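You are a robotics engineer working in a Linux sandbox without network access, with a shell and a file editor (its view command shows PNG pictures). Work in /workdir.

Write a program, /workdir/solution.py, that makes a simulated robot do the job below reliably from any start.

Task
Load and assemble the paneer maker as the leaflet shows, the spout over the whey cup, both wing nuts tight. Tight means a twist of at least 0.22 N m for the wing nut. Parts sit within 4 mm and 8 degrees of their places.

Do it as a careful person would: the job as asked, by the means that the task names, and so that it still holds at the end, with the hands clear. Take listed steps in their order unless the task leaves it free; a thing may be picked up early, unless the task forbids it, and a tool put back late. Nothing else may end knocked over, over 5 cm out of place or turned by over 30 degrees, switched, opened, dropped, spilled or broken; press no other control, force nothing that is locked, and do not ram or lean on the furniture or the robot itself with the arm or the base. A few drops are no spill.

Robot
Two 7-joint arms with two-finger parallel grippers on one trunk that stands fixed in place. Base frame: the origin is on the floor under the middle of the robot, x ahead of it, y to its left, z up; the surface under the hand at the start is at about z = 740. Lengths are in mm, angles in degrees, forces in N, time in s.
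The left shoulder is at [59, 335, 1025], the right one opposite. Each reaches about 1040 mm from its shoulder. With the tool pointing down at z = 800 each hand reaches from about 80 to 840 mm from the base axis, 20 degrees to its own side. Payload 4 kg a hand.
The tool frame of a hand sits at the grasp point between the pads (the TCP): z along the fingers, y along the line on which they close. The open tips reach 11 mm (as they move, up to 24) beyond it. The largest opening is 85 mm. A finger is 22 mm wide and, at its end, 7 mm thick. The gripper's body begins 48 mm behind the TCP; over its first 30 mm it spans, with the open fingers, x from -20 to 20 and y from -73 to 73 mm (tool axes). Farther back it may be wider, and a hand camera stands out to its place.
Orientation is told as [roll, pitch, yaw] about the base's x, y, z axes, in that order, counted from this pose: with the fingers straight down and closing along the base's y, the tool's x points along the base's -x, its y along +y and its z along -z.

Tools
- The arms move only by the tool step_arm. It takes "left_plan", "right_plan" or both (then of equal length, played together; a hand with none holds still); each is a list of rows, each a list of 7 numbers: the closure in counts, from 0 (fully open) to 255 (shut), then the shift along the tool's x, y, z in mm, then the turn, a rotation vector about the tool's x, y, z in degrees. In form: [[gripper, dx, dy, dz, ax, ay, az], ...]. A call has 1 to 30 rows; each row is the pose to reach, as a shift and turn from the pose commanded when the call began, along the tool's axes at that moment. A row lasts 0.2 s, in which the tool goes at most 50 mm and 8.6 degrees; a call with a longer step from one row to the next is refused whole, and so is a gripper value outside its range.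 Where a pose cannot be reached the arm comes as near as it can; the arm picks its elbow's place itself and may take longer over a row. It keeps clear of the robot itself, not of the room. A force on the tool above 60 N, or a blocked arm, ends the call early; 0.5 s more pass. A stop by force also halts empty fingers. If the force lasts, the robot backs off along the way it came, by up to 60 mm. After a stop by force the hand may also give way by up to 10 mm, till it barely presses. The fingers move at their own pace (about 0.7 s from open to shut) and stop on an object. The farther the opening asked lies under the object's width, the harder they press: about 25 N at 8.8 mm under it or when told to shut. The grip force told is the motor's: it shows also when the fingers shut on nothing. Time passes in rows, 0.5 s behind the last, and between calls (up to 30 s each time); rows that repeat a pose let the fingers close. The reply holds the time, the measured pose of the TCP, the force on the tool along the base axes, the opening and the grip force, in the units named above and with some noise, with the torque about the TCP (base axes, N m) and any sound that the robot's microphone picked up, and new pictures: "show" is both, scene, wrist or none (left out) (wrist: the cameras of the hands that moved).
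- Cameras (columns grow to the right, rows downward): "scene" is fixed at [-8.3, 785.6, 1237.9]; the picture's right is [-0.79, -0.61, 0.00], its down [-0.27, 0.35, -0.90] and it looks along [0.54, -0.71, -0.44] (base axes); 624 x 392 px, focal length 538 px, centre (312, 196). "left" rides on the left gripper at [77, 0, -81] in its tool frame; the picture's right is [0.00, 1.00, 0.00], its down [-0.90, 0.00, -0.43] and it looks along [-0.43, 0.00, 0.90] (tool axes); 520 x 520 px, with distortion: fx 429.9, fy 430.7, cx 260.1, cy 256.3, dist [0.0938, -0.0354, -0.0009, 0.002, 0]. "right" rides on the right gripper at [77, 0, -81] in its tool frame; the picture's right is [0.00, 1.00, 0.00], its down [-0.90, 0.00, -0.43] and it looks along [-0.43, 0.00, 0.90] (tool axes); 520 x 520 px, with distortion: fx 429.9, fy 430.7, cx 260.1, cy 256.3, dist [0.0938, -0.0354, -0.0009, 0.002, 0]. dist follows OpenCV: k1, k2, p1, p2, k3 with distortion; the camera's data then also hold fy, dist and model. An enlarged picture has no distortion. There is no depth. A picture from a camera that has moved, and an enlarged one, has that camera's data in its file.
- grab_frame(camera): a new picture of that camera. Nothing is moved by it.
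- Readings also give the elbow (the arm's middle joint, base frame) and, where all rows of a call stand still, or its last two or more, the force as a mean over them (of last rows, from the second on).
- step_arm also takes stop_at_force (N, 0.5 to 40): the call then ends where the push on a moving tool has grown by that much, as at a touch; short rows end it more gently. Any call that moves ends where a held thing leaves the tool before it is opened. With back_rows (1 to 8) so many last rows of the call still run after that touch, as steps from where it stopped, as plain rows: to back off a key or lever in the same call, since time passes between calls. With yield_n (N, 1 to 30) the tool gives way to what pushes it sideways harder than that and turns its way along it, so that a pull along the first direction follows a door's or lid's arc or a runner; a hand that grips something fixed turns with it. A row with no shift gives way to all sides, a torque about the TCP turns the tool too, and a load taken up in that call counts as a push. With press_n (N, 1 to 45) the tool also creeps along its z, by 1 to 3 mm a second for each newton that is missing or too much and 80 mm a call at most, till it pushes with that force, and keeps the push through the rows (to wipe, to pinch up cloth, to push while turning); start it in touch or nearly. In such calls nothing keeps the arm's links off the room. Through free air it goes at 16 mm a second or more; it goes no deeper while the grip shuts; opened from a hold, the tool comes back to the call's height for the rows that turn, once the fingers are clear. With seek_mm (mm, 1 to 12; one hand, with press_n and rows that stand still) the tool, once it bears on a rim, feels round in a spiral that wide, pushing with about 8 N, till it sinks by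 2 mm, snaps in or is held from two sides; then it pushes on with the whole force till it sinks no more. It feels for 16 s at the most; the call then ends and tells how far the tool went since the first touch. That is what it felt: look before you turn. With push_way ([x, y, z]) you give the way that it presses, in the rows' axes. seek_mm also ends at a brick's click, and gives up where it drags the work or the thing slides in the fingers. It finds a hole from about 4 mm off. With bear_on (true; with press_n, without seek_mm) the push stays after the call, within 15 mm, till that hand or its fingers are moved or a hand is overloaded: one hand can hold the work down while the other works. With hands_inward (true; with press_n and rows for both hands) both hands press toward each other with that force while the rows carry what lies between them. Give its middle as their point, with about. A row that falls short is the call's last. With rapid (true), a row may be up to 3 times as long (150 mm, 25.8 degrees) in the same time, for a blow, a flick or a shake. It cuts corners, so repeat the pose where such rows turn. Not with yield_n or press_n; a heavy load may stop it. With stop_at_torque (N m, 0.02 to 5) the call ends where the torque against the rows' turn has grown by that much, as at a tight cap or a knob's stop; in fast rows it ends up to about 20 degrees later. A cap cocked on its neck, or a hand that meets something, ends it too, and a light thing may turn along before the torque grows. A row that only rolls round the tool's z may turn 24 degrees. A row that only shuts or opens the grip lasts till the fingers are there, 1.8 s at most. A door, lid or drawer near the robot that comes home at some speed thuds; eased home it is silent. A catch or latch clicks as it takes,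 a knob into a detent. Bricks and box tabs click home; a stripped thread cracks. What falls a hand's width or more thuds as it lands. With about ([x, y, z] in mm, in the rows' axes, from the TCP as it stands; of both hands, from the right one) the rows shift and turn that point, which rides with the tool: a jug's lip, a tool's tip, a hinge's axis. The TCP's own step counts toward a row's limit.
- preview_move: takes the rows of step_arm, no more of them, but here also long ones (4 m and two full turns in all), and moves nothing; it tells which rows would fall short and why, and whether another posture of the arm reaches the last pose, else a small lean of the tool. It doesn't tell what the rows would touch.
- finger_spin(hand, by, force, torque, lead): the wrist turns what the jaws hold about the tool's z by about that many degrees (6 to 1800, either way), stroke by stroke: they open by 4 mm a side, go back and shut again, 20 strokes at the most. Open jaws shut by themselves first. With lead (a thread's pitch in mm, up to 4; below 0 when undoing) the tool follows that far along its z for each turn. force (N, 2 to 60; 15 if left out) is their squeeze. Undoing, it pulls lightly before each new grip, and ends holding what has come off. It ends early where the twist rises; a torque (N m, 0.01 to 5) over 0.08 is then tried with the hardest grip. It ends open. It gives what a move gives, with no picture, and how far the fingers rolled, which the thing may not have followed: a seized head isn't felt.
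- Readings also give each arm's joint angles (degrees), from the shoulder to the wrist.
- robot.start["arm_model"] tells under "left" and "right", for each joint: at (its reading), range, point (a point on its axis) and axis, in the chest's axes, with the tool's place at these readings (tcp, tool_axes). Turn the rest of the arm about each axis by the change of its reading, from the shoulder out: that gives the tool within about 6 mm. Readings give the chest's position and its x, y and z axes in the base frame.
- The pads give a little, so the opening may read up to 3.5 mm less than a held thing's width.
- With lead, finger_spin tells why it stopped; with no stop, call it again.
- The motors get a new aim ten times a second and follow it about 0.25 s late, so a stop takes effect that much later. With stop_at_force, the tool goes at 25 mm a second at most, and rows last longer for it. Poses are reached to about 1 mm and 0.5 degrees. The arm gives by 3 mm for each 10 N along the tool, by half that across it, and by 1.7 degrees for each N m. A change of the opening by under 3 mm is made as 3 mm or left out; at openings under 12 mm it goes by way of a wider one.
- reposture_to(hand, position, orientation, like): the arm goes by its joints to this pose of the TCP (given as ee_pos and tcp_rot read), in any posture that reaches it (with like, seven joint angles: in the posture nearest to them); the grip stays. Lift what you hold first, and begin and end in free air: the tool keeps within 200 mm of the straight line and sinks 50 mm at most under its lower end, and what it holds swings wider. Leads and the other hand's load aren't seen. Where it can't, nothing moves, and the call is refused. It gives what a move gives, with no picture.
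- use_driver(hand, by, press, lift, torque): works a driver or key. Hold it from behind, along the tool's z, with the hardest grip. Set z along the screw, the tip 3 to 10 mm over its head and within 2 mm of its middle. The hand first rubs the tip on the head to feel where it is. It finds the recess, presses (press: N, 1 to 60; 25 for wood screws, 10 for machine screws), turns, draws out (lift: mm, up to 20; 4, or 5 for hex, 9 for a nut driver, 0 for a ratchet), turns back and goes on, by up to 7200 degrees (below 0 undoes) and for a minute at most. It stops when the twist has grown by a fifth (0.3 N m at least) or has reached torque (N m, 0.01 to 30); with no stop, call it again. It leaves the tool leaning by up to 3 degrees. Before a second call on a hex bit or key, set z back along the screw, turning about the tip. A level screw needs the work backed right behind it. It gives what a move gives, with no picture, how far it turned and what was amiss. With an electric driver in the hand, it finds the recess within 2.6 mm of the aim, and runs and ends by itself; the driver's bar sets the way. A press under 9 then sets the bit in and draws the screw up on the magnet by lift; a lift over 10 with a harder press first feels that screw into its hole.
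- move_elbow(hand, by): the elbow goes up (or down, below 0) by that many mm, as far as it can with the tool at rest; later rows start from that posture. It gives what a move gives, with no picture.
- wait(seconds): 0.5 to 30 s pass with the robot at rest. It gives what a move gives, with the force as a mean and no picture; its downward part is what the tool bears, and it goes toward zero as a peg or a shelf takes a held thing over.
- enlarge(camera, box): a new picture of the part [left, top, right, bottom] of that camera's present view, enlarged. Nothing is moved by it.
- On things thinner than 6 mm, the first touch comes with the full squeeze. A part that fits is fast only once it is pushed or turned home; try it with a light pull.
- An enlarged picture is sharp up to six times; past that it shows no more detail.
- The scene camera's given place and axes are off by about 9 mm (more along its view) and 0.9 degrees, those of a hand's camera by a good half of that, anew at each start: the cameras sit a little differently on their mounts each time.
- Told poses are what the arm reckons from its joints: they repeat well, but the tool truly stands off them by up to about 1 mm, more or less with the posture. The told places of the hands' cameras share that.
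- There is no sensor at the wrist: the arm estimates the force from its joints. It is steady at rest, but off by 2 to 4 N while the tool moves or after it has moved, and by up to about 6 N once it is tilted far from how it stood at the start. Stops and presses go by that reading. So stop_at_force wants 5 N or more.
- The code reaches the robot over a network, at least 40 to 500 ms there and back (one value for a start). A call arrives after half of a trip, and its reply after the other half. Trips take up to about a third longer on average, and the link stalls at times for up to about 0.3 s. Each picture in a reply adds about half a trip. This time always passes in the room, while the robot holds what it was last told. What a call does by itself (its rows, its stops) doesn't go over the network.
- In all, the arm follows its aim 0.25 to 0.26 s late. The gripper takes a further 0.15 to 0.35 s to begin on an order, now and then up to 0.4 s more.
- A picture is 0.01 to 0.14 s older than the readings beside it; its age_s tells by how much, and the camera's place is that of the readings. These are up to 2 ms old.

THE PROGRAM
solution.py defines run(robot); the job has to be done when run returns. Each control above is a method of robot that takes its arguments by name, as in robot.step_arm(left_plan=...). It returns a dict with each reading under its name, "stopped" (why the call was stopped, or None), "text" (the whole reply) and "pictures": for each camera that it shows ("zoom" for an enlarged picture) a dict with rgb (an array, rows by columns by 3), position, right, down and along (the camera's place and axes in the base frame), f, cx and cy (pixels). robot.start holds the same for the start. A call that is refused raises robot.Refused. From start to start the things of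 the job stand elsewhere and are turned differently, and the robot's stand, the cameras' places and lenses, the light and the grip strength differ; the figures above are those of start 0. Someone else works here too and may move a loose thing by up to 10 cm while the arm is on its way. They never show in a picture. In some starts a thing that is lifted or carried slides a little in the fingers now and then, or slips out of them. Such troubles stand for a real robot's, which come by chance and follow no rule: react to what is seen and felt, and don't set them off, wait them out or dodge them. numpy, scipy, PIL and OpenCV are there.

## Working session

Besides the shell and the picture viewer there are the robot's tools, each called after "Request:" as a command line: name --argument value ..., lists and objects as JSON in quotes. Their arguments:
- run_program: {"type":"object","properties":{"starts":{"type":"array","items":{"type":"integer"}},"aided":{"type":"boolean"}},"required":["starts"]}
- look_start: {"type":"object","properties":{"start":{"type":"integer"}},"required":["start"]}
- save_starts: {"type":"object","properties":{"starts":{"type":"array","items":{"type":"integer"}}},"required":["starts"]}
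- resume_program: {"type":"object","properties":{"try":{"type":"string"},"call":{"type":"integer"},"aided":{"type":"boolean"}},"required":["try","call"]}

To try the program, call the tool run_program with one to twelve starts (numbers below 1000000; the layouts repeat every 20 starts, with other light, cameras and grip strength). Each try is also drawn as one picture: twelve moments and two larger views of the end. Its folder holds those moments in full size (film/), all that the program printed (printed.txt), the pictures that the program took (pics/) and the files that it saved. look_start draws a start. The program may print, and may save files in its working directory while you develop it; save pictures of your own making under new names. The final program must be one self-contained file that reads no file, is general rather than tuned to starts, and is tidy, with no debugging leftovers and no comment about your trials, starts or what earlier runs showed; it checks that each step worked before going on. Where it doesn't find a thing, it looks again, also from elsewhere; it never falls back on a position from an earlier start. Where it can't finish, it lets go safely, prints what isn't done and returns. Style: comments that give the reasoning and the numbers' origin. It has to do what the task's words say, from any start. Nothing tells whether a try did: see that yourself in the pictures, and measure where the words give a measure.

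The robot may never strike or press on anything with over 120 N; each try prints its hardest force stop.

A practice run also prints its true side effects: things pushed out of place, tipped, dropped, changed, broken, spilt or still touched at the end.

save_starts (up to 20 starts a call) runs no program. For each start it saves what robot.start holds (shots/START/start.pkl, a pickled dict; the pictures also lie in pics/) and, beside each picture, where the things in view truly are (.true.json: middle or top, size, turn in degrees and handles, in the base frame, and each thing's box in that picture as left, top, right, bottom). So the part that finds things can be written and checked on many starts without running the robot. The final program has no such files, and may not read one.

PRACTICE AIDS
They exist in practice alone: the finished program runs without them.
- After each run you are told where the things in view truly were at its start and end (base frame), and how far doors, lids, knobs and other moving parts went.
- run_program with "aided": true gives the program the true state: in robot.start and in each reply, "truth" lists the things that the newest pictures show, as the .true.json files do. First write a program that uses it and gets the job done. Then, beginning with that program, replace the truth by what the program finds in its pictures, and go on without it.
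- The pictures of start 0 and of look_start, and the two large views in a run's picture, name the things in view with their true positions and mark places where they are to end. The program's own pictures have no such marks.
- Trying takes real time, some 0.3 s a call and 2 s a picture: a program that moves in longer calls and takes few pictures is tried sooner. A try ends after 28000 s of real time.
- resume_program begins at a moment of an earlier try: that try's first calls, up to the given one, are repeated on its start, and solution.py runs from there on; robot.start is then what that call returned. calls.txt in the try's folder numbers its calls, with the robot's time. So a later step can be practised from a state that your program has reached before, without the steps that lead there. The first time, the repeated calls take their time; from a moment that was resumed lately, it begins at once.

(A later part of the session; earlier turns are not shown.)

```bash
cd /workdir && cat src/30_calib.py src/40_bench.py src/50_plan.py
```

```text
# ---------------------------------------------------------------- calibration

CLEAR_HEIGHT = 1060.0     # TCP height that clears posts (212 over the table) and leaflet (275)


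def aimed_at(target, direction, distance, roll):
    """The tool pose whose camera looks at the target along a direction."""
    camera = turn(swing(-EZ, direction)) @ turn(roll * EZ) @ FINGERS_DOWN @ turn(90 * EZ)
    camera[:3, 3] = target - distance * unit(direction)
    return camera @ inverse(MOUNT)


def match_features(views, least):
    """Image directions (points, views, 2) of the features that at least so many views share; NaN: unseen."""
    sift, matcher = cv2.SIFT_create(1200, enable_precise_upscale=True), cv2.BFMatcher()
    pixels, marks = [], []
    for view in views:
        keys, described = sift.detectAndCompute(cv2.cvtColor(view.rgb, cv2.COLOR_RGB2GRAY), None)
        pixels.append(np.array([key.pt for key in keys]))
        marks.append(described)
    tracks = {}
    for i, j in itertools.combinations(range(len(views)), 2):
        if min(len(pixels[i]), len(pixels[j])) < 2:
            continue
        for best, second in matcher.knnMatch(marks[i], marks[j], k=2):
            if best.distance > 0.7 * second.distance:
                continue
            a, b = (i, best.queryIdx), (j, best.trainIdx)
            across = unit(np.cross(views[i].rays(pixels[i][a[1]]), views[j].rays(pixels[j][b[1]])))
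            if abs(across @ (views[i].eye - views[j].eye)) < 25:     # true rays pass close by each other
                joined = tracks.get(a, frozenset([a])) | tracks.get(b, frozenset([b]))
                tracks.update(dict.fromkeys(joined, joined))
    tracks = [t for t in set(tracks.values()) if len(t) == len(dict(t)) >= least]
    seen = np.full((len(tracks), len(views), 2), np.nan)
    for row, track in zip(seen, tracks):
        for i, k in track:
            row[i] = (pixels[i][k] - views[i].centre) / views[i].focal
    return seen


def adjust_camera(views, least):
    """Bundle adjustment. Returns the error of the camera's told place, and the features' places."""
    seen = match_features(views, least)
    told = np.array([view.told for view in views])
    # The mount is off by some 5 mm and 0.5 degrees; single poses by a twentieth of that.
    spread = np.r_[[5.0] * 3, [0.5] * 3, ([0.2] * 3 + [0.03] * 3) * len(views)]

    def misses(x):
        shown = ~np.isnan(seen[..., 0])
        cameras = told @ np.array([shift(e[:3]) @ turn(e[3:]) for e in x[:6] + x[6:].reshape(-1, 6)])
        axes, eyes = cameras[:, :3, :3], cameras[:, :3, 3]
        flat = np.nan_to_num(seen)
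        rays = unit(np.einsum("vij,nvj->nvi", axes, np.dstack([flat, np.ones(shown.shape)])))
        across = (np.eye(3) - rays[..., None] * rays[..., None, :]) * shown[..., None, None]
        points = np.linalg.solve(across.sum(1) + 1e-9 * np.eye(3), np.einsum("nvij,vj->ni", across, eyes)[..., None])[..., 0]
        local = np.einsum("vji,nvj->nvi", axes, points[:, None] - eyes)
        return FOCAL * (local[..., :2] / local[..., 2:] - flat) * shown[..., None], points

    x = np.zeros(len(spread))
    for limit in (30, 3, 1, 0.6):      # pixels; good features miss by 0.2
        if len(seen) >= 20:
            seen = seen[np.abs(misses(x)[0]).max((1, 2)) < limit]
        if len(seen) < 20:
            raise Setback("too few features to calibrate the camera")
        shown = ~np.isnan(seen)
        x = least_squares(lambda x: np.r_[misses(x)[0][shown] / 0.3, x / spread], x,
                          x_scale=spread, loss="soft_l1", f_scale=3, max_nfev=12).x
    return x[:6], misses(x)[1]


def calibration_poses(arm, target, count):
    """Reachable poses high over the work that look at the target in the most different ways."""
    outward = heading(target - arm.shoulder * [1, 0.5, 1])
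    poses = np.array([aimed_at(target, level(outward + side) - np.tan(np.radians(down)) * EZ, distance, roll)
                      for side, down, distance, roll in itertools.product(
                          (-36, -18, 0, 18, 36), (30, 45, 60), (380, 460), range(0, 360, 20))])
    joints = arm.posture(poses)
    poses = poses[arm.reaches(poses) & (poses[:, 2, 3] > CLEAR_HEIGHT) & (np.abs(joints[:, 4]) < 100)
                  & (arm.sign * poses[:, 1, 3] > -150) & (joints[:, 0] < 55)]
    if len(poses) < count:
        raise Setback("the leaflet is out of sight")
    apart = np.linalg.norm(poses[:, None, :3, :3] - poses[None, :, :3, :3], axis=(2, 3))
    apart += np.linalg.norm(poses[:, None, :3, 3] - poses[None, :, :3, 3], axis=2) / 200
    chosen = [int(apart.sum(1).argmax())]
    while len(chosen) < count:
        chosen.append(int(apart[chosen].min(0).argmax()))
    return sorted(poses[chosen], key=lambda pose: arm.posture(pose)[0, 6])


def calibrate(arm):
    """Find how the camera sits on the hand, from the leaflet's print. Returns points of the leaflet."""
    views, offsets = [], []

    def look_from(poses):
        for pose in poses:
            if arm.reposture(pose):
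                told = arm.pose[:3, 3]
                views.append(arm.look())
                offsets.append(views[-1].tool[:3, 3] - told)

    # Two looks across the table show roughly where the leaflet stands.
    look_from(shift(520, arm.sign * y, 1120) @ turn(-arm.sign * y / 10 * EZ) @ turn(-25 * EY)
              @ FINGERS_DOWN @ turn(-arm.sign * 30 * EZ) for y in (190, 90))
    look_from(calibration_poses(arm, np.median(adjust_camera(views, 2)[1], 0), 6)[::-1])
    arm.camera_error, points = adjust_camera(views, 3)
    arm.camera_offset = np.mean(offsets, 0)
    return points


def leaflet_from(points):
    """The leaflet, from points of its print: it lies in their plane and stands on the table."""
    points = points[points[:, 2] > TABLE + 25]
    trios = points[np.random.default_rng(0).integers(len(points), size=(200, 3))]
    normals = unit(np.cross(trios[:, 1] - trios[:, 0], trios[:, 2] - trios[:, 0]))
    near = np.abs(normals @ points.T - (normals * trios[:, 0]).sum(1, keepdims=True)) < 3
    points = points[near[(near.sum(1) * normals.any(1)).argmax()]]
    middle = points.mean(0)
    normal = np.linalg.svd(points - middle, full_matrices=False)[2][2]
    normal *= np.sign(normal[2])
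    right = unit(np.cross(EZ, normal))
    up = np.cross(normal, right)
    pose = shift(middle + right * np.percentile((points - middle) @ right, (1, 99)).mean()
                 + up * (TABLE - middle[2]) / up[2])
    pose[:3, :3] = np.column_stack([right, up, normal])
    return Thing(LEAFLET, pose)


# ---------------------------------------------------------------- what goes where

class Place:
    """Where something is to sit: its pose on the base, or on the table if it is only put aside.
    entry: how far above that pose it comes free. guides: the places of the things that it is centred on.
    spins: the turns about z that do not matter."""

    def __init__(self, kind, at, height, entry=0, guides=(), spins=ALL_ROUND, on_base=True):
        self.kind, self.pose, self.entry = kind, shift(*at, height), entry
        self.guides, self.spins, self.on_base = guides, spins, on_base


# Features of the base that are sharper to see than its rounded wood.
AT_RING = Place(RING, RING_AT, SLAB_TOP)
AT_TIPS = [Place(POST_TIP, at, POST_TOP) for at in POSTS_AT]


def leaflet_steps():
    """The places in the leaflet's order. The heights add up from the parts' thicknesses."""
    def on_posts(kind, height):
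        return [Place(kind, at, height, POST_TOP - height, [tip]) for at, tip in zip(POSTS_AT, AT_TIPS)]

    cup = Place(CUP, RING_AT, SLAB_TOP + 2.5, 4, [AT_RING])
    dish = Place(DISH, PEDESTAL_AT, PEDESTAL_TOP, 8.5, spins=ONE_WAY)      # unturned, the spout is over the cup
    first = Place(DISC, PEDESTAL_AT, 53.5, 12, [dish])
    second = Place(DISC, PEDESTAL_AT, 77.5, 2, [first])
    hoop = Place(HOOP, PEDESTAL_AT, 53.5, 48, [first, second])      # it clears the discs by just 0.9 mm
    return [cup, dish, first, Place(CAKE, PEDESTAL_AT, 61.5, 4, [first]),
            second, Place(CAKE, PEDESTAL_AT, 85.5, 2, [first, second]),
            hoop, Place(FOLLOWER, PEDESTAL_AT, 101.5, 14, [hoop]),
            Place(BAR, PEDESTAL_AT, SHOULDER_TOP, POST_TOP - SHOULDER_TOP, AT_TIPS, EITHER_WAY),
            *on_posts(SEAT, 152), *on_posts(SPRING, 160), *on_posts(WASHER, 190),
            *on_posts(NUT, POST_TOP - 8)]      # a nut slides 8 mm onto its post before the thread begins


PLACES = leaflet_steps()


class Bench:
    """What stands on the table, as last seen."""

    def __init__(self):
        self.leaflet = self.base = None
        self.boards = []
        self.marks = {}       # the base's features, by their places
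        self.fitted = {}      # the part at each place that is done
        self.loose = []       # the other parts
        self.doubts = []      # sightings that a close look did not bear out

    @property
    def firm(self):
        return [thing for thing in (TABLE_TOP, *self.boards, self.leaflet, self.base, *self.fitted.values()) if thing]

    def things(self, but=None):
        return [thing for thing in self.firm + self.loose if thing is not but]

    def blockers(self, but=None):
        """The things that can hide others."""
        return [thing for thing in self.things(but) if thing is not TABLE_TOP and thing not in self.boards]

    def guides(self, place):
        return [(self.marks | self.fitted)[guide] for guide in place.guides]

    def goal(self, place):
        if not place.on_base:
            return place.pose
        goal = self.base.pose @ place.pose
        if place.guides:
            goal[:2, 3] = np.mean([guide.middle[:2] for guide in self.guides(place)], 0)
        return goal

    def move_base(self, base):
        for thing in (*self.marks.values(), *self.fitted.values()):
            thing.pose = base.pose @ inverse(self.base.pose) @ thing.pose
        self.base = base

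    def wanted(self, kind):
        """How many parts of a kind are not yet fitted."""
        return kind.count - sum(part.shape is kind for part in self.fitted.values())

    def take_stock(self, found):
        """Keep the likeliest of the known and the newly found loose parts, one to a spot."""
        def girth(part):
            return part.shape.half_size[:2].min()

        def same_spot(one, other):
            if BAR in (one.shape, other.shape) or other in self.fitted.values():
                return one.gap([other]) < -3 or length(one.middle - other.middle) < 6
            return length((one.middle - other.middle)[:2]) < 0.7 * (girth(one) + girth(other))

        for part in found:
            part.score *= 0.6 ** sum(doubt.shape is part.shape and same_spot(doubt, part) for doubt in self.doubts)
        candidates, self.loose = sorted(found + self.loose, key=lambda part: -part.score), []
        for part in candidates:
            if (part.score > GLIMPSED and sum(other.shape is part.shape for other in self.loose) < self.wanted(part.shape)
                    and not any(same_spot(part, other) for other in (*self.loose, *self.fitted.values()))
                    and abs(part.gap(self.firm)) < 9):      # it has to lie on something
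                self.loose.append(part)

    def free_spots(self, part, near):
        """Places on the boards with room for a part and for fingers round it, the nearest first."""
        reach = part.shape.half_size[:2].max()
        spots = np.vstack([carry(board.pose, [(x, y, BOARD_THICKNESS) for x in spaced(reach - 135, 135 - reach, 25)
                                              for y in spaced(reach - 120, 120 - reach, 25)]) for board in self.boards])
        room = np.min([thing.distance(spots + 4 * EZ) for thing in self.blockers(part)], 0) - reach
        order = np.argsort(np.linalg.norm(spots - near, axis=1) + 300 * ramp(room, 35, 8))
        return [Place(part.shape, spot[:2], spot[2], 2, on_base=False) for spot in spots[order][room[order] > 8]]


# ---------------------------------------------------------------- how to take hold

class Grip:
    """How a kind of part is held. width: across the jaws. top: the height of the gripped faces' upper end.
    bites: how far the tips reach down these faces, the best first. spots: where on the part, with a cost."""

    def __init__(self, width, top, bites, spots=((0, np.eye(4)),), most_lean=60, soft=False):
        self.width, self.top, self.bites, self.spots, self.most_lean = width, top, bites, spots, most_lean
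        # The jaws press fully when asked for 9 mm less than the width. Curd gives 0.8 N for each millimetre
        # and is spoilt from 7 N, so 5 mm hold it with ten times its weight and do it no harm.
        self.soft, self.ask = soft, max(0, width - (5 if soft else 11))

    def holds(self, arm):
        return arm.squeeze > 0.8 if self.soft else max(1.5, self.width - 6) < arm.opening < self.width + 3

    def styles(self):
        """(cost, tool pose in the part's frame), cheapest first. The hand may lean about the line on which
        the jaws close; a thin part is then taken near the pads' lower corner."""
        styles = []
        for (cost, spot), (rank, bite), lean, aside in itertools.product(
                self.spots, enumerate(self.bites), LEANS[np.abs(LEANS) <= self.most_lean], (0, 7, -7)):
            pose = (spot @ shift(0, 0, self.top - bite / 2) @ turn(lean * EY) @ FINGERS_DOWN
                    @ shift(aside, 0, bite / 2 - tip_reach(self.width)))
            styles.append((cost + 0.8 * rank + abs(aside) / 12 + min((lean / 25) ** 2, abs(lean) / 21), pose))
        return sorted(styles, key=lambda style: style[0])


LEANS = np.array([0, 10, -10, 20, -20, 30, -30, 45, -45, 60, -60, 75, -75, 90, -90, 105, -105])
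GRIPS = {
    CUP: Grip(41, 24.5, (14, 10)),
    # The dish is wider than the jaws open, so they pinch its wall, away from the spout.
    DISH: Grip(3.6, 15.5, (10, 7.5), [(0, turn(a * EZ) @ shift(0, 44.7, 0) @ flip)
                                      for a in range(-150, 151, 15) for flip in EITHER_WAY], most_lean=20),
    DISC: Grip(54, 8, (6.5, 5, 3.5)),
    CAKE: Grip(51.6, 15.5, (13.5, 11, 8), soft=True),
    HOOP: Grip(62, 62, (20, 12)),
    FOLLOWER: Grip(50, 36, (12, 8)),
    BAR: Grip(32, 14, (12, 9.5, 7), [(abs(x) / 25, shift(x, 0, 0)) for x in (0, 20, -20, 40, -40)], most_lean=30),
    SEAT: Grip(26, 8, (6.5, 5, 3.5)),
    SPRING: Grip(18, 30, (16, 12), most_lean=105),
    WASHER: Grip(23, 5, (3.8, 2.8)),
    # A nut is taken by the ends of its wings. Lying on its side, it tips by 16 degrees onto one of them.
    NUT: Grip(39.6, 19.7, (13.5, 11), [(abs(a) / 20, turn((90 + a) * EZ)) for a in (0, 8, -8, 16, -16)], most_lean=105)}

BACK_OFF = 42.0       # the hand waits and looks so far short of a grasp
LOOK_HEIGHT = 22.0    # from so far above its entry, a held part no longer hides the post under it
RELEASE = 1.8         # each finger opens so far to let go


def crowding(worker, pose, part, sweep):
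    """A cost for how near the hand comes to other things while it holds a part; infinite where it touches."""
    bench, width = worker.bench, GRIPS[part.shape].width
    slack = 2.0 * (part is worker.held)      # the plan's margins are there to be used once the part is in hand
    tips = Thing(fingers(width, sweep), pose)
    under = tips.gap(bench.firm)
    if under + slack < 0.5:
        return np.inf
    beside = tips.gap([other for other in bench.loose if other is not part])
    above = min(thing.gap(bench.things(part)) for thing in (Thing(hand_body(width + 2 * sweep), pose), worker.forearm(pose)))
    if beside < 1 or above + slack < 4:
        return np.inf
    return 2 * (ramp(under, 0.5, -1.5) + ramp(beside, 10, 1) + ramp(above, 14, 2))


def easiest(worker, poses, passes, more_cost, limit):
    """(cost, pose) for the cheapest of these tool poses, if under the limit. The hand has to reach the
    poses that it passes on its way to each, too."""
    strain = np.max([worker.strain(some) for some in (poses, *passes)], 0)
    best = np.inf, None
    for index in np.argsort(strain):
        if strain[index] + 0.1 >= min(best[0], limit):
            break
        cost = strain[index] + more_cost(poses[index])
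        if cost < min(best[0], limit):
            best = cost, poses[index]
    return best


def plan_release(worker, part, style, place, limit=np.inf):
    """(cost, tool pose) for setting a part down at a place when it is held in this style."""
    goal = worker.bench.goal(place)
    poses = goal @ place.spins @ style

    def more_cost(pose):      # the flatter the camera looks, the less it tells about where the place is
        slant = angle_between((pose @ MOUNT - goal)[:3, 3], EZ)
        return 3 * ramp(slant, 45, 90) * place.on_base + crowding(worker, pose, part, RELEASE)

    return easiest(worker, poses, [shift(0, 0, place.entry + LOOK_HEIGHT) @ poses], more_cost, limit)


def right_way_up(part):
    """The part, told with its z upward if both of its ends are alike."""
    if part.shape.either_end_up and part.pose[2, 2] < 0:
        part.pose = part.pose @ turned_about(part.shape.middle, 180 * EX)
    return part


Plan = collections.namedtuple("Plan", "cost worker place style grasp sweep release")


def plan_transfer(worker, part, place):
    """The cheapest way for a hand to take a part to a place in one grip; None if there is none."""
    kind = part.shape
    # Heights from different pictures disagree by a millimetre, so plan with the part right on its support.
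    sink = np.clip(part.gap(worker.bench.firm), -3, 3)
    twins = shift(0, 0, -sink) @ part.pose @ kind.twins
    if kind.either_end_up and tilt_of(part.pose) > 60:
        twins = np.vstack([twins, twins @ turned_about(kind.middle, 180 * EX)])
    pinch = (tip_reach(GRIPS[kind].width) - 3) * EZ
    best, limit = None, np.inf
    for cost, style in GRIPS[kind].styles:
        # Where the usual way fails, the jaws open less wide, or come a little askew and right the part.
        for penalty, sweep, skews in ((0, 6.0, [0]), (1.5, 3.0, [0]), (3, 4.0, [6, -6])):
            poses = np.vstack([twins @ style @ turned_about(pinch, skew * EX) for skew in skews])
            poses = poses[poses[:, 2, 2] < -0.5]
            if cost + penalty >= limit or not len(poses):
                break
            taking, grasp = easiest(worker, poses, [poses @ shift(0, 0, -BACK_OFF), shift(0, 0, BACK_OFF) @ poses],
                                    lambda pose: penalty + crowding(worker, pose, part, sweep), limit - cost)
            if grasp is not None:
                putting, release = plan_release(worker, part, style, place, limit - cost - taking)
                if release is not None:
                    best = Plan(cost + taking + putting, worker, place, style, shift(0, 0, sink) @ grasp, sweep, release)
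                    limit = best.cost - 0.3      # only a clearly better way is worth more search
                break
    return best
```

```bash
cd /workdir && cat src/60_worker.py src/70_job.py
```

```text
# ---------------------------------------------------------------- an arm at work

TOUCH = 7.0               # N; the force reading wanders by up to 4 N while the arm moves
TRAVEL_HEIGHT = 890.0     # the TCP crosses the table no lower, so that a held hoop clears a standing one


@functools.cache
def sight_lines(distance):
    """Directions to look in, and for each the tool poses that look at the origin that way."""
    directions = [-pose[:3, 2] for pose in leaning((0, 1), (20, 8), (36, 12), (52, 12))]
    return np.array(directions), np.array([[aimed_at(np.zeros(3), direction, distance, roll)
                                            for roll in range(0, 360, 30)] for direction in directions])


class Worker(Arm):
    """An arm that minds what stands on the table, and moves parts."""

    def __init__(self, robot, side, bench):
        super().__init__(robot, side)
        self.bench = bench
        self.held = None      # the part in the jaws, with its pose in the tool frame
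        self.chance = np.random.default_rng(0)
        self.parking = shift(310, self.sign * 400, 1100) @ turn(180 * EZ) @ FINGERS_DOWN

    # -------- getting about

    def load(self, pose):
        """What the hand holds at this pose, as a list."""
        return [Thing(self.held.shape, pose @ self.held.pose, self.held.score)] if self.held else []

    def room(self, pose):
        opening, things = round(self.opening), self.bench.things()
        return min(thing.gap(things) for thing in (Thing(fingers(opening), pose), Thing(hand_body(opening), pose),
                                                   self.forearm(pose), *self.load(pose)))

    def raised(self, pose, height):
        """The pose lifted to a height, then drawn to the middle of the arm's range as far as it needs."""
        pose = shift(0, 0, max(0, height - pose[2, 3])) @ pose
        out = (carry(pose, -WRIST_TO_TCP * EZ) - self.shoulder) * [1, 1, 0]
        poses = [shift(way) @ pose for way in spaced(np.zeros(3), 400 * unit(out) - out, 10)]
        return poses[np.argmax(self.leeway(poses) > -1)]

    def route(self, end):
        """Poses that lead up, across and down to the end, at the least height that is clear."""
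        start, step = self.aim, 30 if self.held else 40
        tight = min(self.room(start), self.room(end), 5) - 1.5      # going up or down, no worse than at the ends
        lowest = min(start[2, 3], end[2, 3])
        if length((end - start)[:2, 3]) > 60:
            lowest = max(lowest, TRAVEL_HEIGHT)
        upright = shift(self.shoulder + 420 * unit((end[:3, 3] - self.shoulder) * [1, 1, 0]) + 75 * EZ)
        for detour in ([], [upright @ turn(180 * EZ) @ FINGERS_DOWN]):
            for height in np.arange(lowest, max(lowest, 1140) + 1, 35):
                corners = [start, self.raised(start, height), *detour, self.raised(end, height), end]
                legs = [self.way(a, b, step) for a, b in itertools.pairwise(corners)]
                if None in legs:
                    continue
                across = [corners[1]] + sum(legs[1:-1], [])
                if (all(self.room(pose) > 12 for pose in across[::-4] + across)
                        and all(self.room(pose) > tight for pose in legs[0] + legs[-1])):
                    # The arm follows a row late, so each corner is given twice to keep it from being cut.
                    return [pose for leg, a in zip(legs, corners) if not np.allclose(a, leg[-1]) for pose in leg + leg[-1:]]
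        raise Setback("there is no clear way for the arm")

    def travel(self, end):
        arrived = self.play(self.route(end))
        self.check_hold()
        if not arrived:
            raise Setback(f"the arm stopped on its way: {self.stopped}")

    def park(self):
        if length((self.pose - self.parking)[:3, 3]) > 20:
            self.travel(self.parking)

    def tour(self, thing, distance=230):
        """Stop at two places from which the camera sees a thing, at least 33 degrees apart."""
        directions, poses = (np.concatenate(pair) for pair in zip(sight_lines(distance), sight_lines(distance + 90)))
        poses = shift(thing.middle) @ poses
        hidden = np.zeros(len(directions))
        points = thing.skin[::len(thing.shape.skin) // 60 + 1]
        for index, direction in enumerate(directions):
            hidden[index] = np.any([other.blocks(points, thing.middle - distance * direction)
                                    for other in self.bench.blockers(thing)], 0).mean()
        # A little chance makes a second look differ from the first.
        costs = 4 * hidden + 0.8 * (np.arange(len(hidden)) >= len(hidden) / 2) + 0.4 * self.chance.random(len(hidden))
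        costs = (costs + 1 + directions[:, 2])[:, None] + self.strain(poses.reshape(-1, 4, 4)).reshape(len(poses), -1) / 2
        for _ in range(2):
            turning = np.linalg.norm(poses[..., :3, :3] - self.pose[:3, :3], axis=(2, 3)) / 2
            for index in zip(*np.unravel_index(np.argsort(costs + turning, None), costs.shape)):
                if costs[index] == np.inf:
                    raise Setback("there is no place to look from")
                if self.room(poses[index]) > 18:
                    break
            self.travel(poses[index])
            yield
            costs[directions @ directions[index[0]] > np.cos(np.radians(33))] = np.inf

    # -------- taking and putting

    def check_hold(self):
        """A part that has left the jaws is noted as lying somewhere under them."""
        if self.held and not GRIPS[self.held.shape].holds(self):
            part, = self.load(self.pose)
            self.held = None
            raise Lost(f"the {part.shape.name} is not in the fingers", part)

    def feel_to(self, poses):
        """Go slowly through the poses till something is in the way. Returns how much of the way is left."""
        self.play(poses, stop_at_force=TOUCH)
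        self.check_hold()
        return length((poses[-1] - self.pose)[:3, 3]) if self.stopped else 0.0

    def pick(self, part, plan):
        bench, grip = self.bench, GRIPS[part.shape]
        self.set_opening(max(grip.width + 2 * plan.sweep, 13))     # under 12 mm the jaws go by way of a wider opening
        self.travel(plan.grasp @ shift(0, 0, -BACK_OFF))
        view = self.look([part], 10)
        seen = fit(part, [view], bench.blockers(part), 2.5, (2, 2, 0.1, 1, 1, 2))
        trace("pregrasp", locals())
        if seen.score < 0.35 * part.score:
            raise Setback(f"the {part.shape.name} is no longer where it was")
        grasp = shift((seen.middle - part.middle) / 2) @ plan.grasp      # both looks count alike
        close = grasp @ shift(0, 0, -6)
        left = self.feel_to(between(self.aim, close, 4) + between(close, grasp, 1.5))
        if left > 2.5:
            self.move(grasp @ shift(0, 0, -BACK_OFF), 10)
            raise Setback(f"the fingers met something {left:.0f} mm short of the {part.shape.name}")
        if left:
            self.move(shift(0, 0, 0.8) @ self.aim, 2)
        self.set_opening(grip.ask)
        trace("grip", locals())
        if not grip.holds(self):
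            width = self.opening
            self.set_opening(max(width, grip.width) + 10)
            self.move(grasp @ shift(0, 0, -BACK_OFF), 10)
            raise Setback(f"the jaws closed to {width:.0f} mm, which is not the {part.shape.name}")
        bench.loose.remove(part)
        self.held = Thing(part.shape, inverse(self.pose) @ grasp @ inverse(plan.style), part.score)
        self.held.pose[1, 3] = inverse(plan.style)[1, 3]       # the jaws have centred it
        self.move(shift(0, 0, BACK_OFF) @ self.aim, 8)
        self.check_hold()

    def measure_hold(self, view):
        """See how the part sits in the jaws. It can slide along the pads and swing between them."""
        held, grip = self.held, GRIPS[self.held.shape]
        squashed = np.diag([1, self.opening / grip.width if grip.soft else 1, 1, 1]) @ held.pose
        pinch = (tip_reach(self.opening) - 3) * EZ

        def fitted(slide, swung, freedom):
            pose = shift(0, 0, -slide) @ view.tool @ turned_about(pinch, swung * EY) @ squashed
            return fit(Thing(held.shape, pose), [view], [], 1.5 + freedom / 2,
                       freedom * np.array([1, 0.4, 0.6, 0.6, 2, 1]), view.tool[:3, :3])

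        seen = fitted(0, 0, 1)
        if seen.score < 0.6 * held.score:
            other = best_of(fitted(slide, swung, 4) for slide in (0, 3, 6, 10) for swung in (0, 15, -15))
            if other.score > 1.4 * seen.score + 0.05:
                seen = other
        trace("hold", locals())
        if seen.score > GLIMPSED:
            held.pose = inverse(view.tool) @ seen.pose @ inverse(squashed) @ held.pose

    def hover(self, place, release):
        """The pose over a place to look from; aside of it if the held part would hide the guides."""
        above = shift(0, 0, place.entry + LOOK_HEIGHT) @ release
        if not place.guides:
            return above
        tops = np.vstack([guide.skin[guide.shape.skin[:, 2] > guide.shape.skin[:, 2].max() - 1]
                          for guide in self.bench.guides(place)])
        for aside, direction in itertools.product((0, 12, 24, 36), (90, 270, 0, 180)):
            pose = shift(aside * level(heading(release[:3, 1]) + direction)) @ above
            hidden = np.any([thing.blocks(tops, (pose @ MOUNT)[:3, 3])
                             for thing in (*self.load(pose), Thing(fingers(round(self.opening)), pose))], 0).mean()
            if hidden < (0.1 if place.guides[0] in AT_TIPS else 0.7) and self.leeway(pose)[0] > -3 and self.room(pose) > 5:
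                return pose
        return above

    def lined_up(self, place, goal):
        """The tool pose, nearest to the present one, that has the held part at the goal."""
        now = self.pose @ self.held.pose
        if place.spins is ALL_ROUND:
            wanted = turn(swing(now[:3, 2], goal[:3, 2])) @ now
            wanted[:3, 3] = goal[:3, 3]
        else:
            wanted = max(goal @ place.spins, key=lambda pose: pose[:3, 0] @ now[:3, 0])
        return wanted @ inverse(self.held.pose)

    def lower(self, release, entry):
        """Lower the held part to its seat. Returns False, back at the height to look from, if it catches."""
        above = shift(0, 0, entry + 4) @ release
        over = shift(0, 0, 8) @ above
        self.play(between(self.aim, over, 10, 3) + [above] * 2)
        self.check_hold()
        left = self.feel_to([above] + between(above, shift(0, 0, 0.3) @ release, 1.8))
        trace("lower", locals())
        if left > 2.5:
            self.move(shift(0, 0, entry + LOOK_HEIGHT) @ release, 6)
            self.check_hold()
        return left <= 2.5

    def let_go(self, rise):
        """Open the jaws and draw the hand up. Returns the part as it was left."""
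        part, = self.load(self.pose)
        self.held = None
        self.set_opening(max(GRIPS[part.shape].width + 2 * RELEASE, 13))
        self.move(shift(0, 0, rise) @ self.aim, 8)
        return part


# ---------------------------------------------------------------- the job

ATTEMPTS = 8
SPOT = Shape(Tube(100, 0, 1))      # a patch of the table to look at
# The task allows 4 mm and 8 degrees; the rest is left for the error of measuring.
MOST_OFF, MOST_TURNED = 3.0, 6.5


class Job:
    """The leaflet's steps, done by one arm at a time."""

    def __init__(self, robot):
        self.bench = Bench()
        self.workers = [Worker(robot, side, self.bench) for side in ("left", "right")]
        self.worker = self.workers[0]
        self.base_seen_by = None

    def engage(self, worker):
        if worker is not self.worker:
            self.worker.park()
            self.worker = worker
        return worker

    def nearest_worker(self, point):
        return min(self.workers, key=lambda worker: length((point - worker.shoulder)[:2]) - 80 * (worker is self.worker))

    # -------- finding things

    def set_up(self):
        for worker in self.workers:
            worker.move(shift(0, 0, 1120 - worker.pose[2, 3]) @ worker.pose, 40)
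            worker.reposture(worker.parking)
        points, views = [], []
        for worker in self.workers:
            points.append(calibrate(worker))
            views += self.overview(worker, 0)
        self.bench.leaflet = leaflet_from(np.vstack(points))
        self.bench.base, *self.bench.boards = (self.find_fixture(kind, views) for kind in (BASE, *LAID_OUT))
        for board in self.bench.boards:
            self.survey(board.middle, LAID_OUT[board.shape], spilt=False)

    def overview(self, worker, aside):
        """Pictures straight down on an arm's half of the table, from above all that stands there."""
        poses = [aimed_at(np.array([x + aside, worker.sign * (y - aside), TABLE]), -EZ, 450, 180)
                 for x, y in ((640, 120), (420, 120), (640, 380), (420, 380))]
        views = [worker.look() for pose in poses if worker.reposture(pose)]
        worker.reposture(worker.parking)
        return views

    def find_fixture(self, kind, views):
        """The base or a board in the overview, or else in new ones from other places."""
        def under_eye(places, view):
            away = np.array([np.linalg.norm(places - other.eye, axis=1) for other in views])
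            return away[views.index(view)] < away.min(0) + 12

        for aside in (50, -50, 90, None):
            found = sightings(kind, kind.rests, TABLE, views, [self.bench.leaflet], under_eye)
            trace("fixture", locals())
            if found and found[0].score > SEEN:
                return found[0]
            if aside:
                self.worker.park()
                views = [view for worker in self.workers for view in self.overview(worker, aside)]
        raise Setback(f"the {kind.name} is nowhere to be seen")

    def survey(self, middle, kinds, spilt):
        """Look for parts round a point of the table; if they may have been spilt, in any pose."""
        bench, worker = self.bench, self.engage(self.nearest_worker(middle))
        views = []
        for _ in worker.tour(Thing(SPOT, shift(*middle[:2], TABLE + BOARD_THICKNESS)), 440):
            views += [worker.look()] + (worker.look_in_quarters() if min(kind.radius for kind in kinds) < 25 else [])
        for index, board in enumerate(bench.boards):
            if length((board.middle - middle)[:2]) < 100:
                seen = checked(board, views, bench.blockers(), 6)
                bench.boards[index] = seen if seen.score > SEEN else board
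        others = [bench.leaflet, bench.base, *bench.fitted.values()]
        found = [part for kind in kinds for part in sightings(
            kind, kind.rests + kind.spills * spilt, TABLE + 6, views, others,
            lambda places, view: np.abs(places - middle)[:, :2].max(1) < 210)]
        bench.take_stock(found)
        trace("survey", locals())

    def find(self, kind):
        """A loose part of this kind. If none is known, the search widens from where one was last."""
        bench = self.bench
        spots = [doubt.middle for doubt in bench.doubts[::-1] if doubt.shape is kind][:1]
        spots += sorted((thing.middle for thing in (*bench.boards, bench.base)),
                        key=lambda middle: length(middle - self.worker.pose[:3, 3]))
        spots += [board.middle + (0, 150 * np.sign(board.middle[1] - bench.base.middle[1]), 0) for board in bench.boards]
        while not any(part.shape is kind for part in bench.loose):
            if not spots:
                raise Setback(f"no {kind.name} is to be seen")
            self.survey(spots.pop(0), [kind], spilt=True)
        return best_of(part for part in bench.loose if part.shape is kind)

    def examine(self, part):
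        """Look closely at a loose part from two sides, and put it on record as seen."""
        bench, worker = self.bench, self.worker
        views = [worker.look([part], 18) for _ in worker.tour(part)]
        seen = right_way_up(recognise(part, views, bench.blockers(part)))
        trace("examine", locals())
        bench.loose.remove(part)
        if seen.score < SEEN:
            raise Lost(f"the {part.shape.name} is not where it seemed to be", part)
        bench.loose.append(seen)
        return seen

    def measure_base(self, views=(), close=()):
        """Measure the base with the arm at work. It stands loose, so it may have shifted, a little or far."""
        bench, worker = self.bench, self.worker
        seen = checked(bench.base, views, bench.blockers(bench.base), 6)
        for distance in (300, 440):
            if seen.score > SEEN:
                break
            views = [worker.look() for _ in worker.tour(bench.base, distance)]
            seen = checked(bench.base, views, bench.blockers(bench.base), 10)
            if seen.score <= SEEN:
                seen = best_of([seen, *sightings(BASE, BASE.rests, TABLE, views, [bench.leaflet], lambda places, view: True)])
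        trace("base", locals())
        if seen.score <= SEEN:
            raise Setback("the base is nowhere to be seen")
        bench.move_base(seen)
        bench.move_base(checked(seen, views, bench.blockers(seen), 2.5))
        for place in (AT_RING, *AT_TIPS):
            mark = bench.marks.setdefault(place, Thing(place.kind, bench.goal(place)))
            others = bench.blockers(bench.base) + worker.load(worker.pose)
            for pair in filter(None, (close, views)):
                if all(view.shows(mark.skin, others).mean() > 0.6 for view in pair):
                    seen = fit(mark, pair, others, 2, (1, 1, 1, 0.01, 0.01, 0.01))
                    bench.marks[place] = seen if seen.score > SEEN else mark
                    trace("mark", locals())
                    break
        self.base_seen_by = worker

    # -------- fitting a part

    def plan(self, part, place, workers):
        """The best plan that takes the part to its place, or else to a spot where it can be taken better."""
        def cheapest(thing, target, some):
            plans = [plan_transfer(worker, thing, target) for worker in some]
            return min(filter(None, plans), key=lambda plan: plan.cost + 1.5 * (plan.worker is not self.worker), default=None)

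        direct = cheapest(part, place, workers)
        if direct:
            return direct
        goal = self.bench.goal(place)[:3, 3]
        spots = self.bench.free_spots(part, (goal + part.middle + self.nearest_worker(goal).parking[:3, 3]) / 3)
        for spot in spots[:40:4]:
            aside = cheapest(part, spot, workers)
            if aside and cheapest(Thing(part.shape, aside.release @ inverse(aside.style)), place, self.workers):
                return aside
        raise Setback(f"there is no way to take the {part.shape.name}")

    def fetch(self, place):
        """Take up a part for this place. Returns the plan that it was taken by."""
        part = self.find(place.kind)
        worker, workers = self.nearest_worker(part.middle), self.workers
        while True:
            # The arms' frames differ by a millimetre or two, so each goes by its own pictures.
            if self.engage(worker) is not self.base_seen_by:
                self.measure_base()
            part = self.examine(part)
            plan = self.plan(part, place, workers)
            trace("plan", locals())
            if plan.worker is worker:
                worker.pick(part, plan)
                return plan
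            worker, workers = plan.worker, [plan.worker]

    def sight_goal(self, place):
        """With the held part over its place, measure both from where the hand stands, so that the camera's
        errors cancel. Returns the goal, or None if the base is no longer there."""
        bench, worker = self.bench, self.worker
        guides = bench.guides(place) or [bench.base] * place.on_base
        view = worker.look(worker.load(worker.pose) + guides, 8)
        worker.measure_hold(view)
        if not guides:
            return place.pose
        others = bench.blockers(bench.base) + worker.load(worker.pose)
        spread = (1, 1, 0.3, 0.01, 0.01, 0.01) if place.guides else (0.1, 0.1, 0.01, 0.01, 0.01, 0.01)
        seen = [fit(guide, [view], others, 2.5, spread) for guide in guides]
        moved = np.average([new.middle - old.middle for new, old in zip(seen, guides)], 0,
                           [new.score ** 2 + 1e-6 for new in seen])
        trace("goal", locals())
        return shift(moved) @ bench.goal(place) if best_of(seen).score > GLIMPSED and length(moved) < 3 else None

    def put(self, place):
        """Set the held part down at a place. Returns it as it was left."""
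        worker = self.worker
        # One picture is least sure along the line of sight, so that is where a part that catches is tried first.
        for along, across in ((0, 0), (0, 0), (1.5, 0), (-1.5, 0), (0, 1.5), (0, -1.5), (3, 0), (-3, 0)):
            release = plan_release(worker, worker.held, inverse(worker.held.pose), place)[1]
            if release is None:
                break
            worker.travel(worker.hover(place, release))
            goal = self.sight_goal(place)
            if goal is None:
                self.measure_base()
                continue
            nudge = level(heading(worker.pose[:3, 1]) + np.array([90, 0])).T @ (along, across)
            release = shift(nudge) @ worker.lined_up(place, goal)
            if crowding(worker, release, worker.held, 0.0) < np.inf and worker.lower(release, place.entry):
                part = worker.let_go(place.entry + LOOK_HEIGHT + 10)
                self.bench.loose.append(part)
                return part
        raise Setback(f"the {place.kind.name} does not go into its place")

    def put_aside(self):
        """Lay the held part on a free spot: upright if the hand can, else as it hangs."""
        bench, worker = self.bench, self.worker
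        spots = bench.free_spots(worker.held, (worker.pose + worker.parking)[:3, 3] / 2)
        if not spots:
            raise Setback("there is no free spot on the boards")
        for spot in spots[:12:3]:
            if plan_release(worker, worker.held, inverse(worker.held.pose), spot)[1] is not None:
                return self.put(spot)
        part, = worker.load(worker.aim)
        lowest = min(thing.skin[:, 2].min() for thing in (part, Thing(fingers(round(worker.opening)), worker.aim),
                                                          Thing(hand_body(round(worker.opening)), worker.aim)))
        release = shift(spots[0].pose[:3, 3] - (*part.middle[:2], lowest - 1)) @ worker.aim
        worker.travel(shift(0, 0, LOOK_HEIGHT) @ release)
        worker.feel_to(between(worker.aim, release, 2))
        bench.loose.append(worker.let_go(BACK_OFF))

    def inspect(self, place, part):
        """See that a part sits at its place, and count it as fitted if so."""
        bench, worker = self.bench, self.worker
        for _ in range(3):
            wide, close = zip(*[(worker.look(), worker.look([part, *bench.guides(place)], 10)) for _ in worker.tour(part)])
            self.measure_base(wide, close)
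            seen = right_way_up(recognise(part, close, bench.blockers(part)))
            off = inverse(bench.goal(place)) @ seen.pose
            turned = tilt_of(off) if place.spins is ALL_ROUND else np.linalg.norm(turn_vector(off @ place.spins), axis=1).min()
            trace("inspect", locals())
            if seen.score > SEEN and length(off[:3, 3]) < MOST_OFF and turned < MOST_TURNED:
                bench.loose.remove(part)
                bench.fitted[place] = seen
                return
        raise Setback(f"the {part.shape.name} does not sit right")

    def fit_part(self, place):
        for _ in range(ATTEMPTS):
            try:
                if self.worker.held:
                    self.put_aside()
                target = self.fetch(place).place
                part = self.put(target)
                if target is place:
                    return self.inspect(place, part)
            except Setback as why:
                print(f"Trying again: {why}.")
                if isinstance(why, Lost):
                    self.bench.doubts.append(why.part)
        raise Setback(f"the {place.kind.name} could not be fitted")

    def do(self):
        self.set_up()
        for place in PLACES:
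            trace("step", locals())
            self.fit_part(place)
        trace("step", dict(self=self, place=None))
        self.worker.park()


def run(robot):
    job = Job(robot)
    try:
        job.do()
    except Setback as why:
        print(f"Not finished: {why}.")
```

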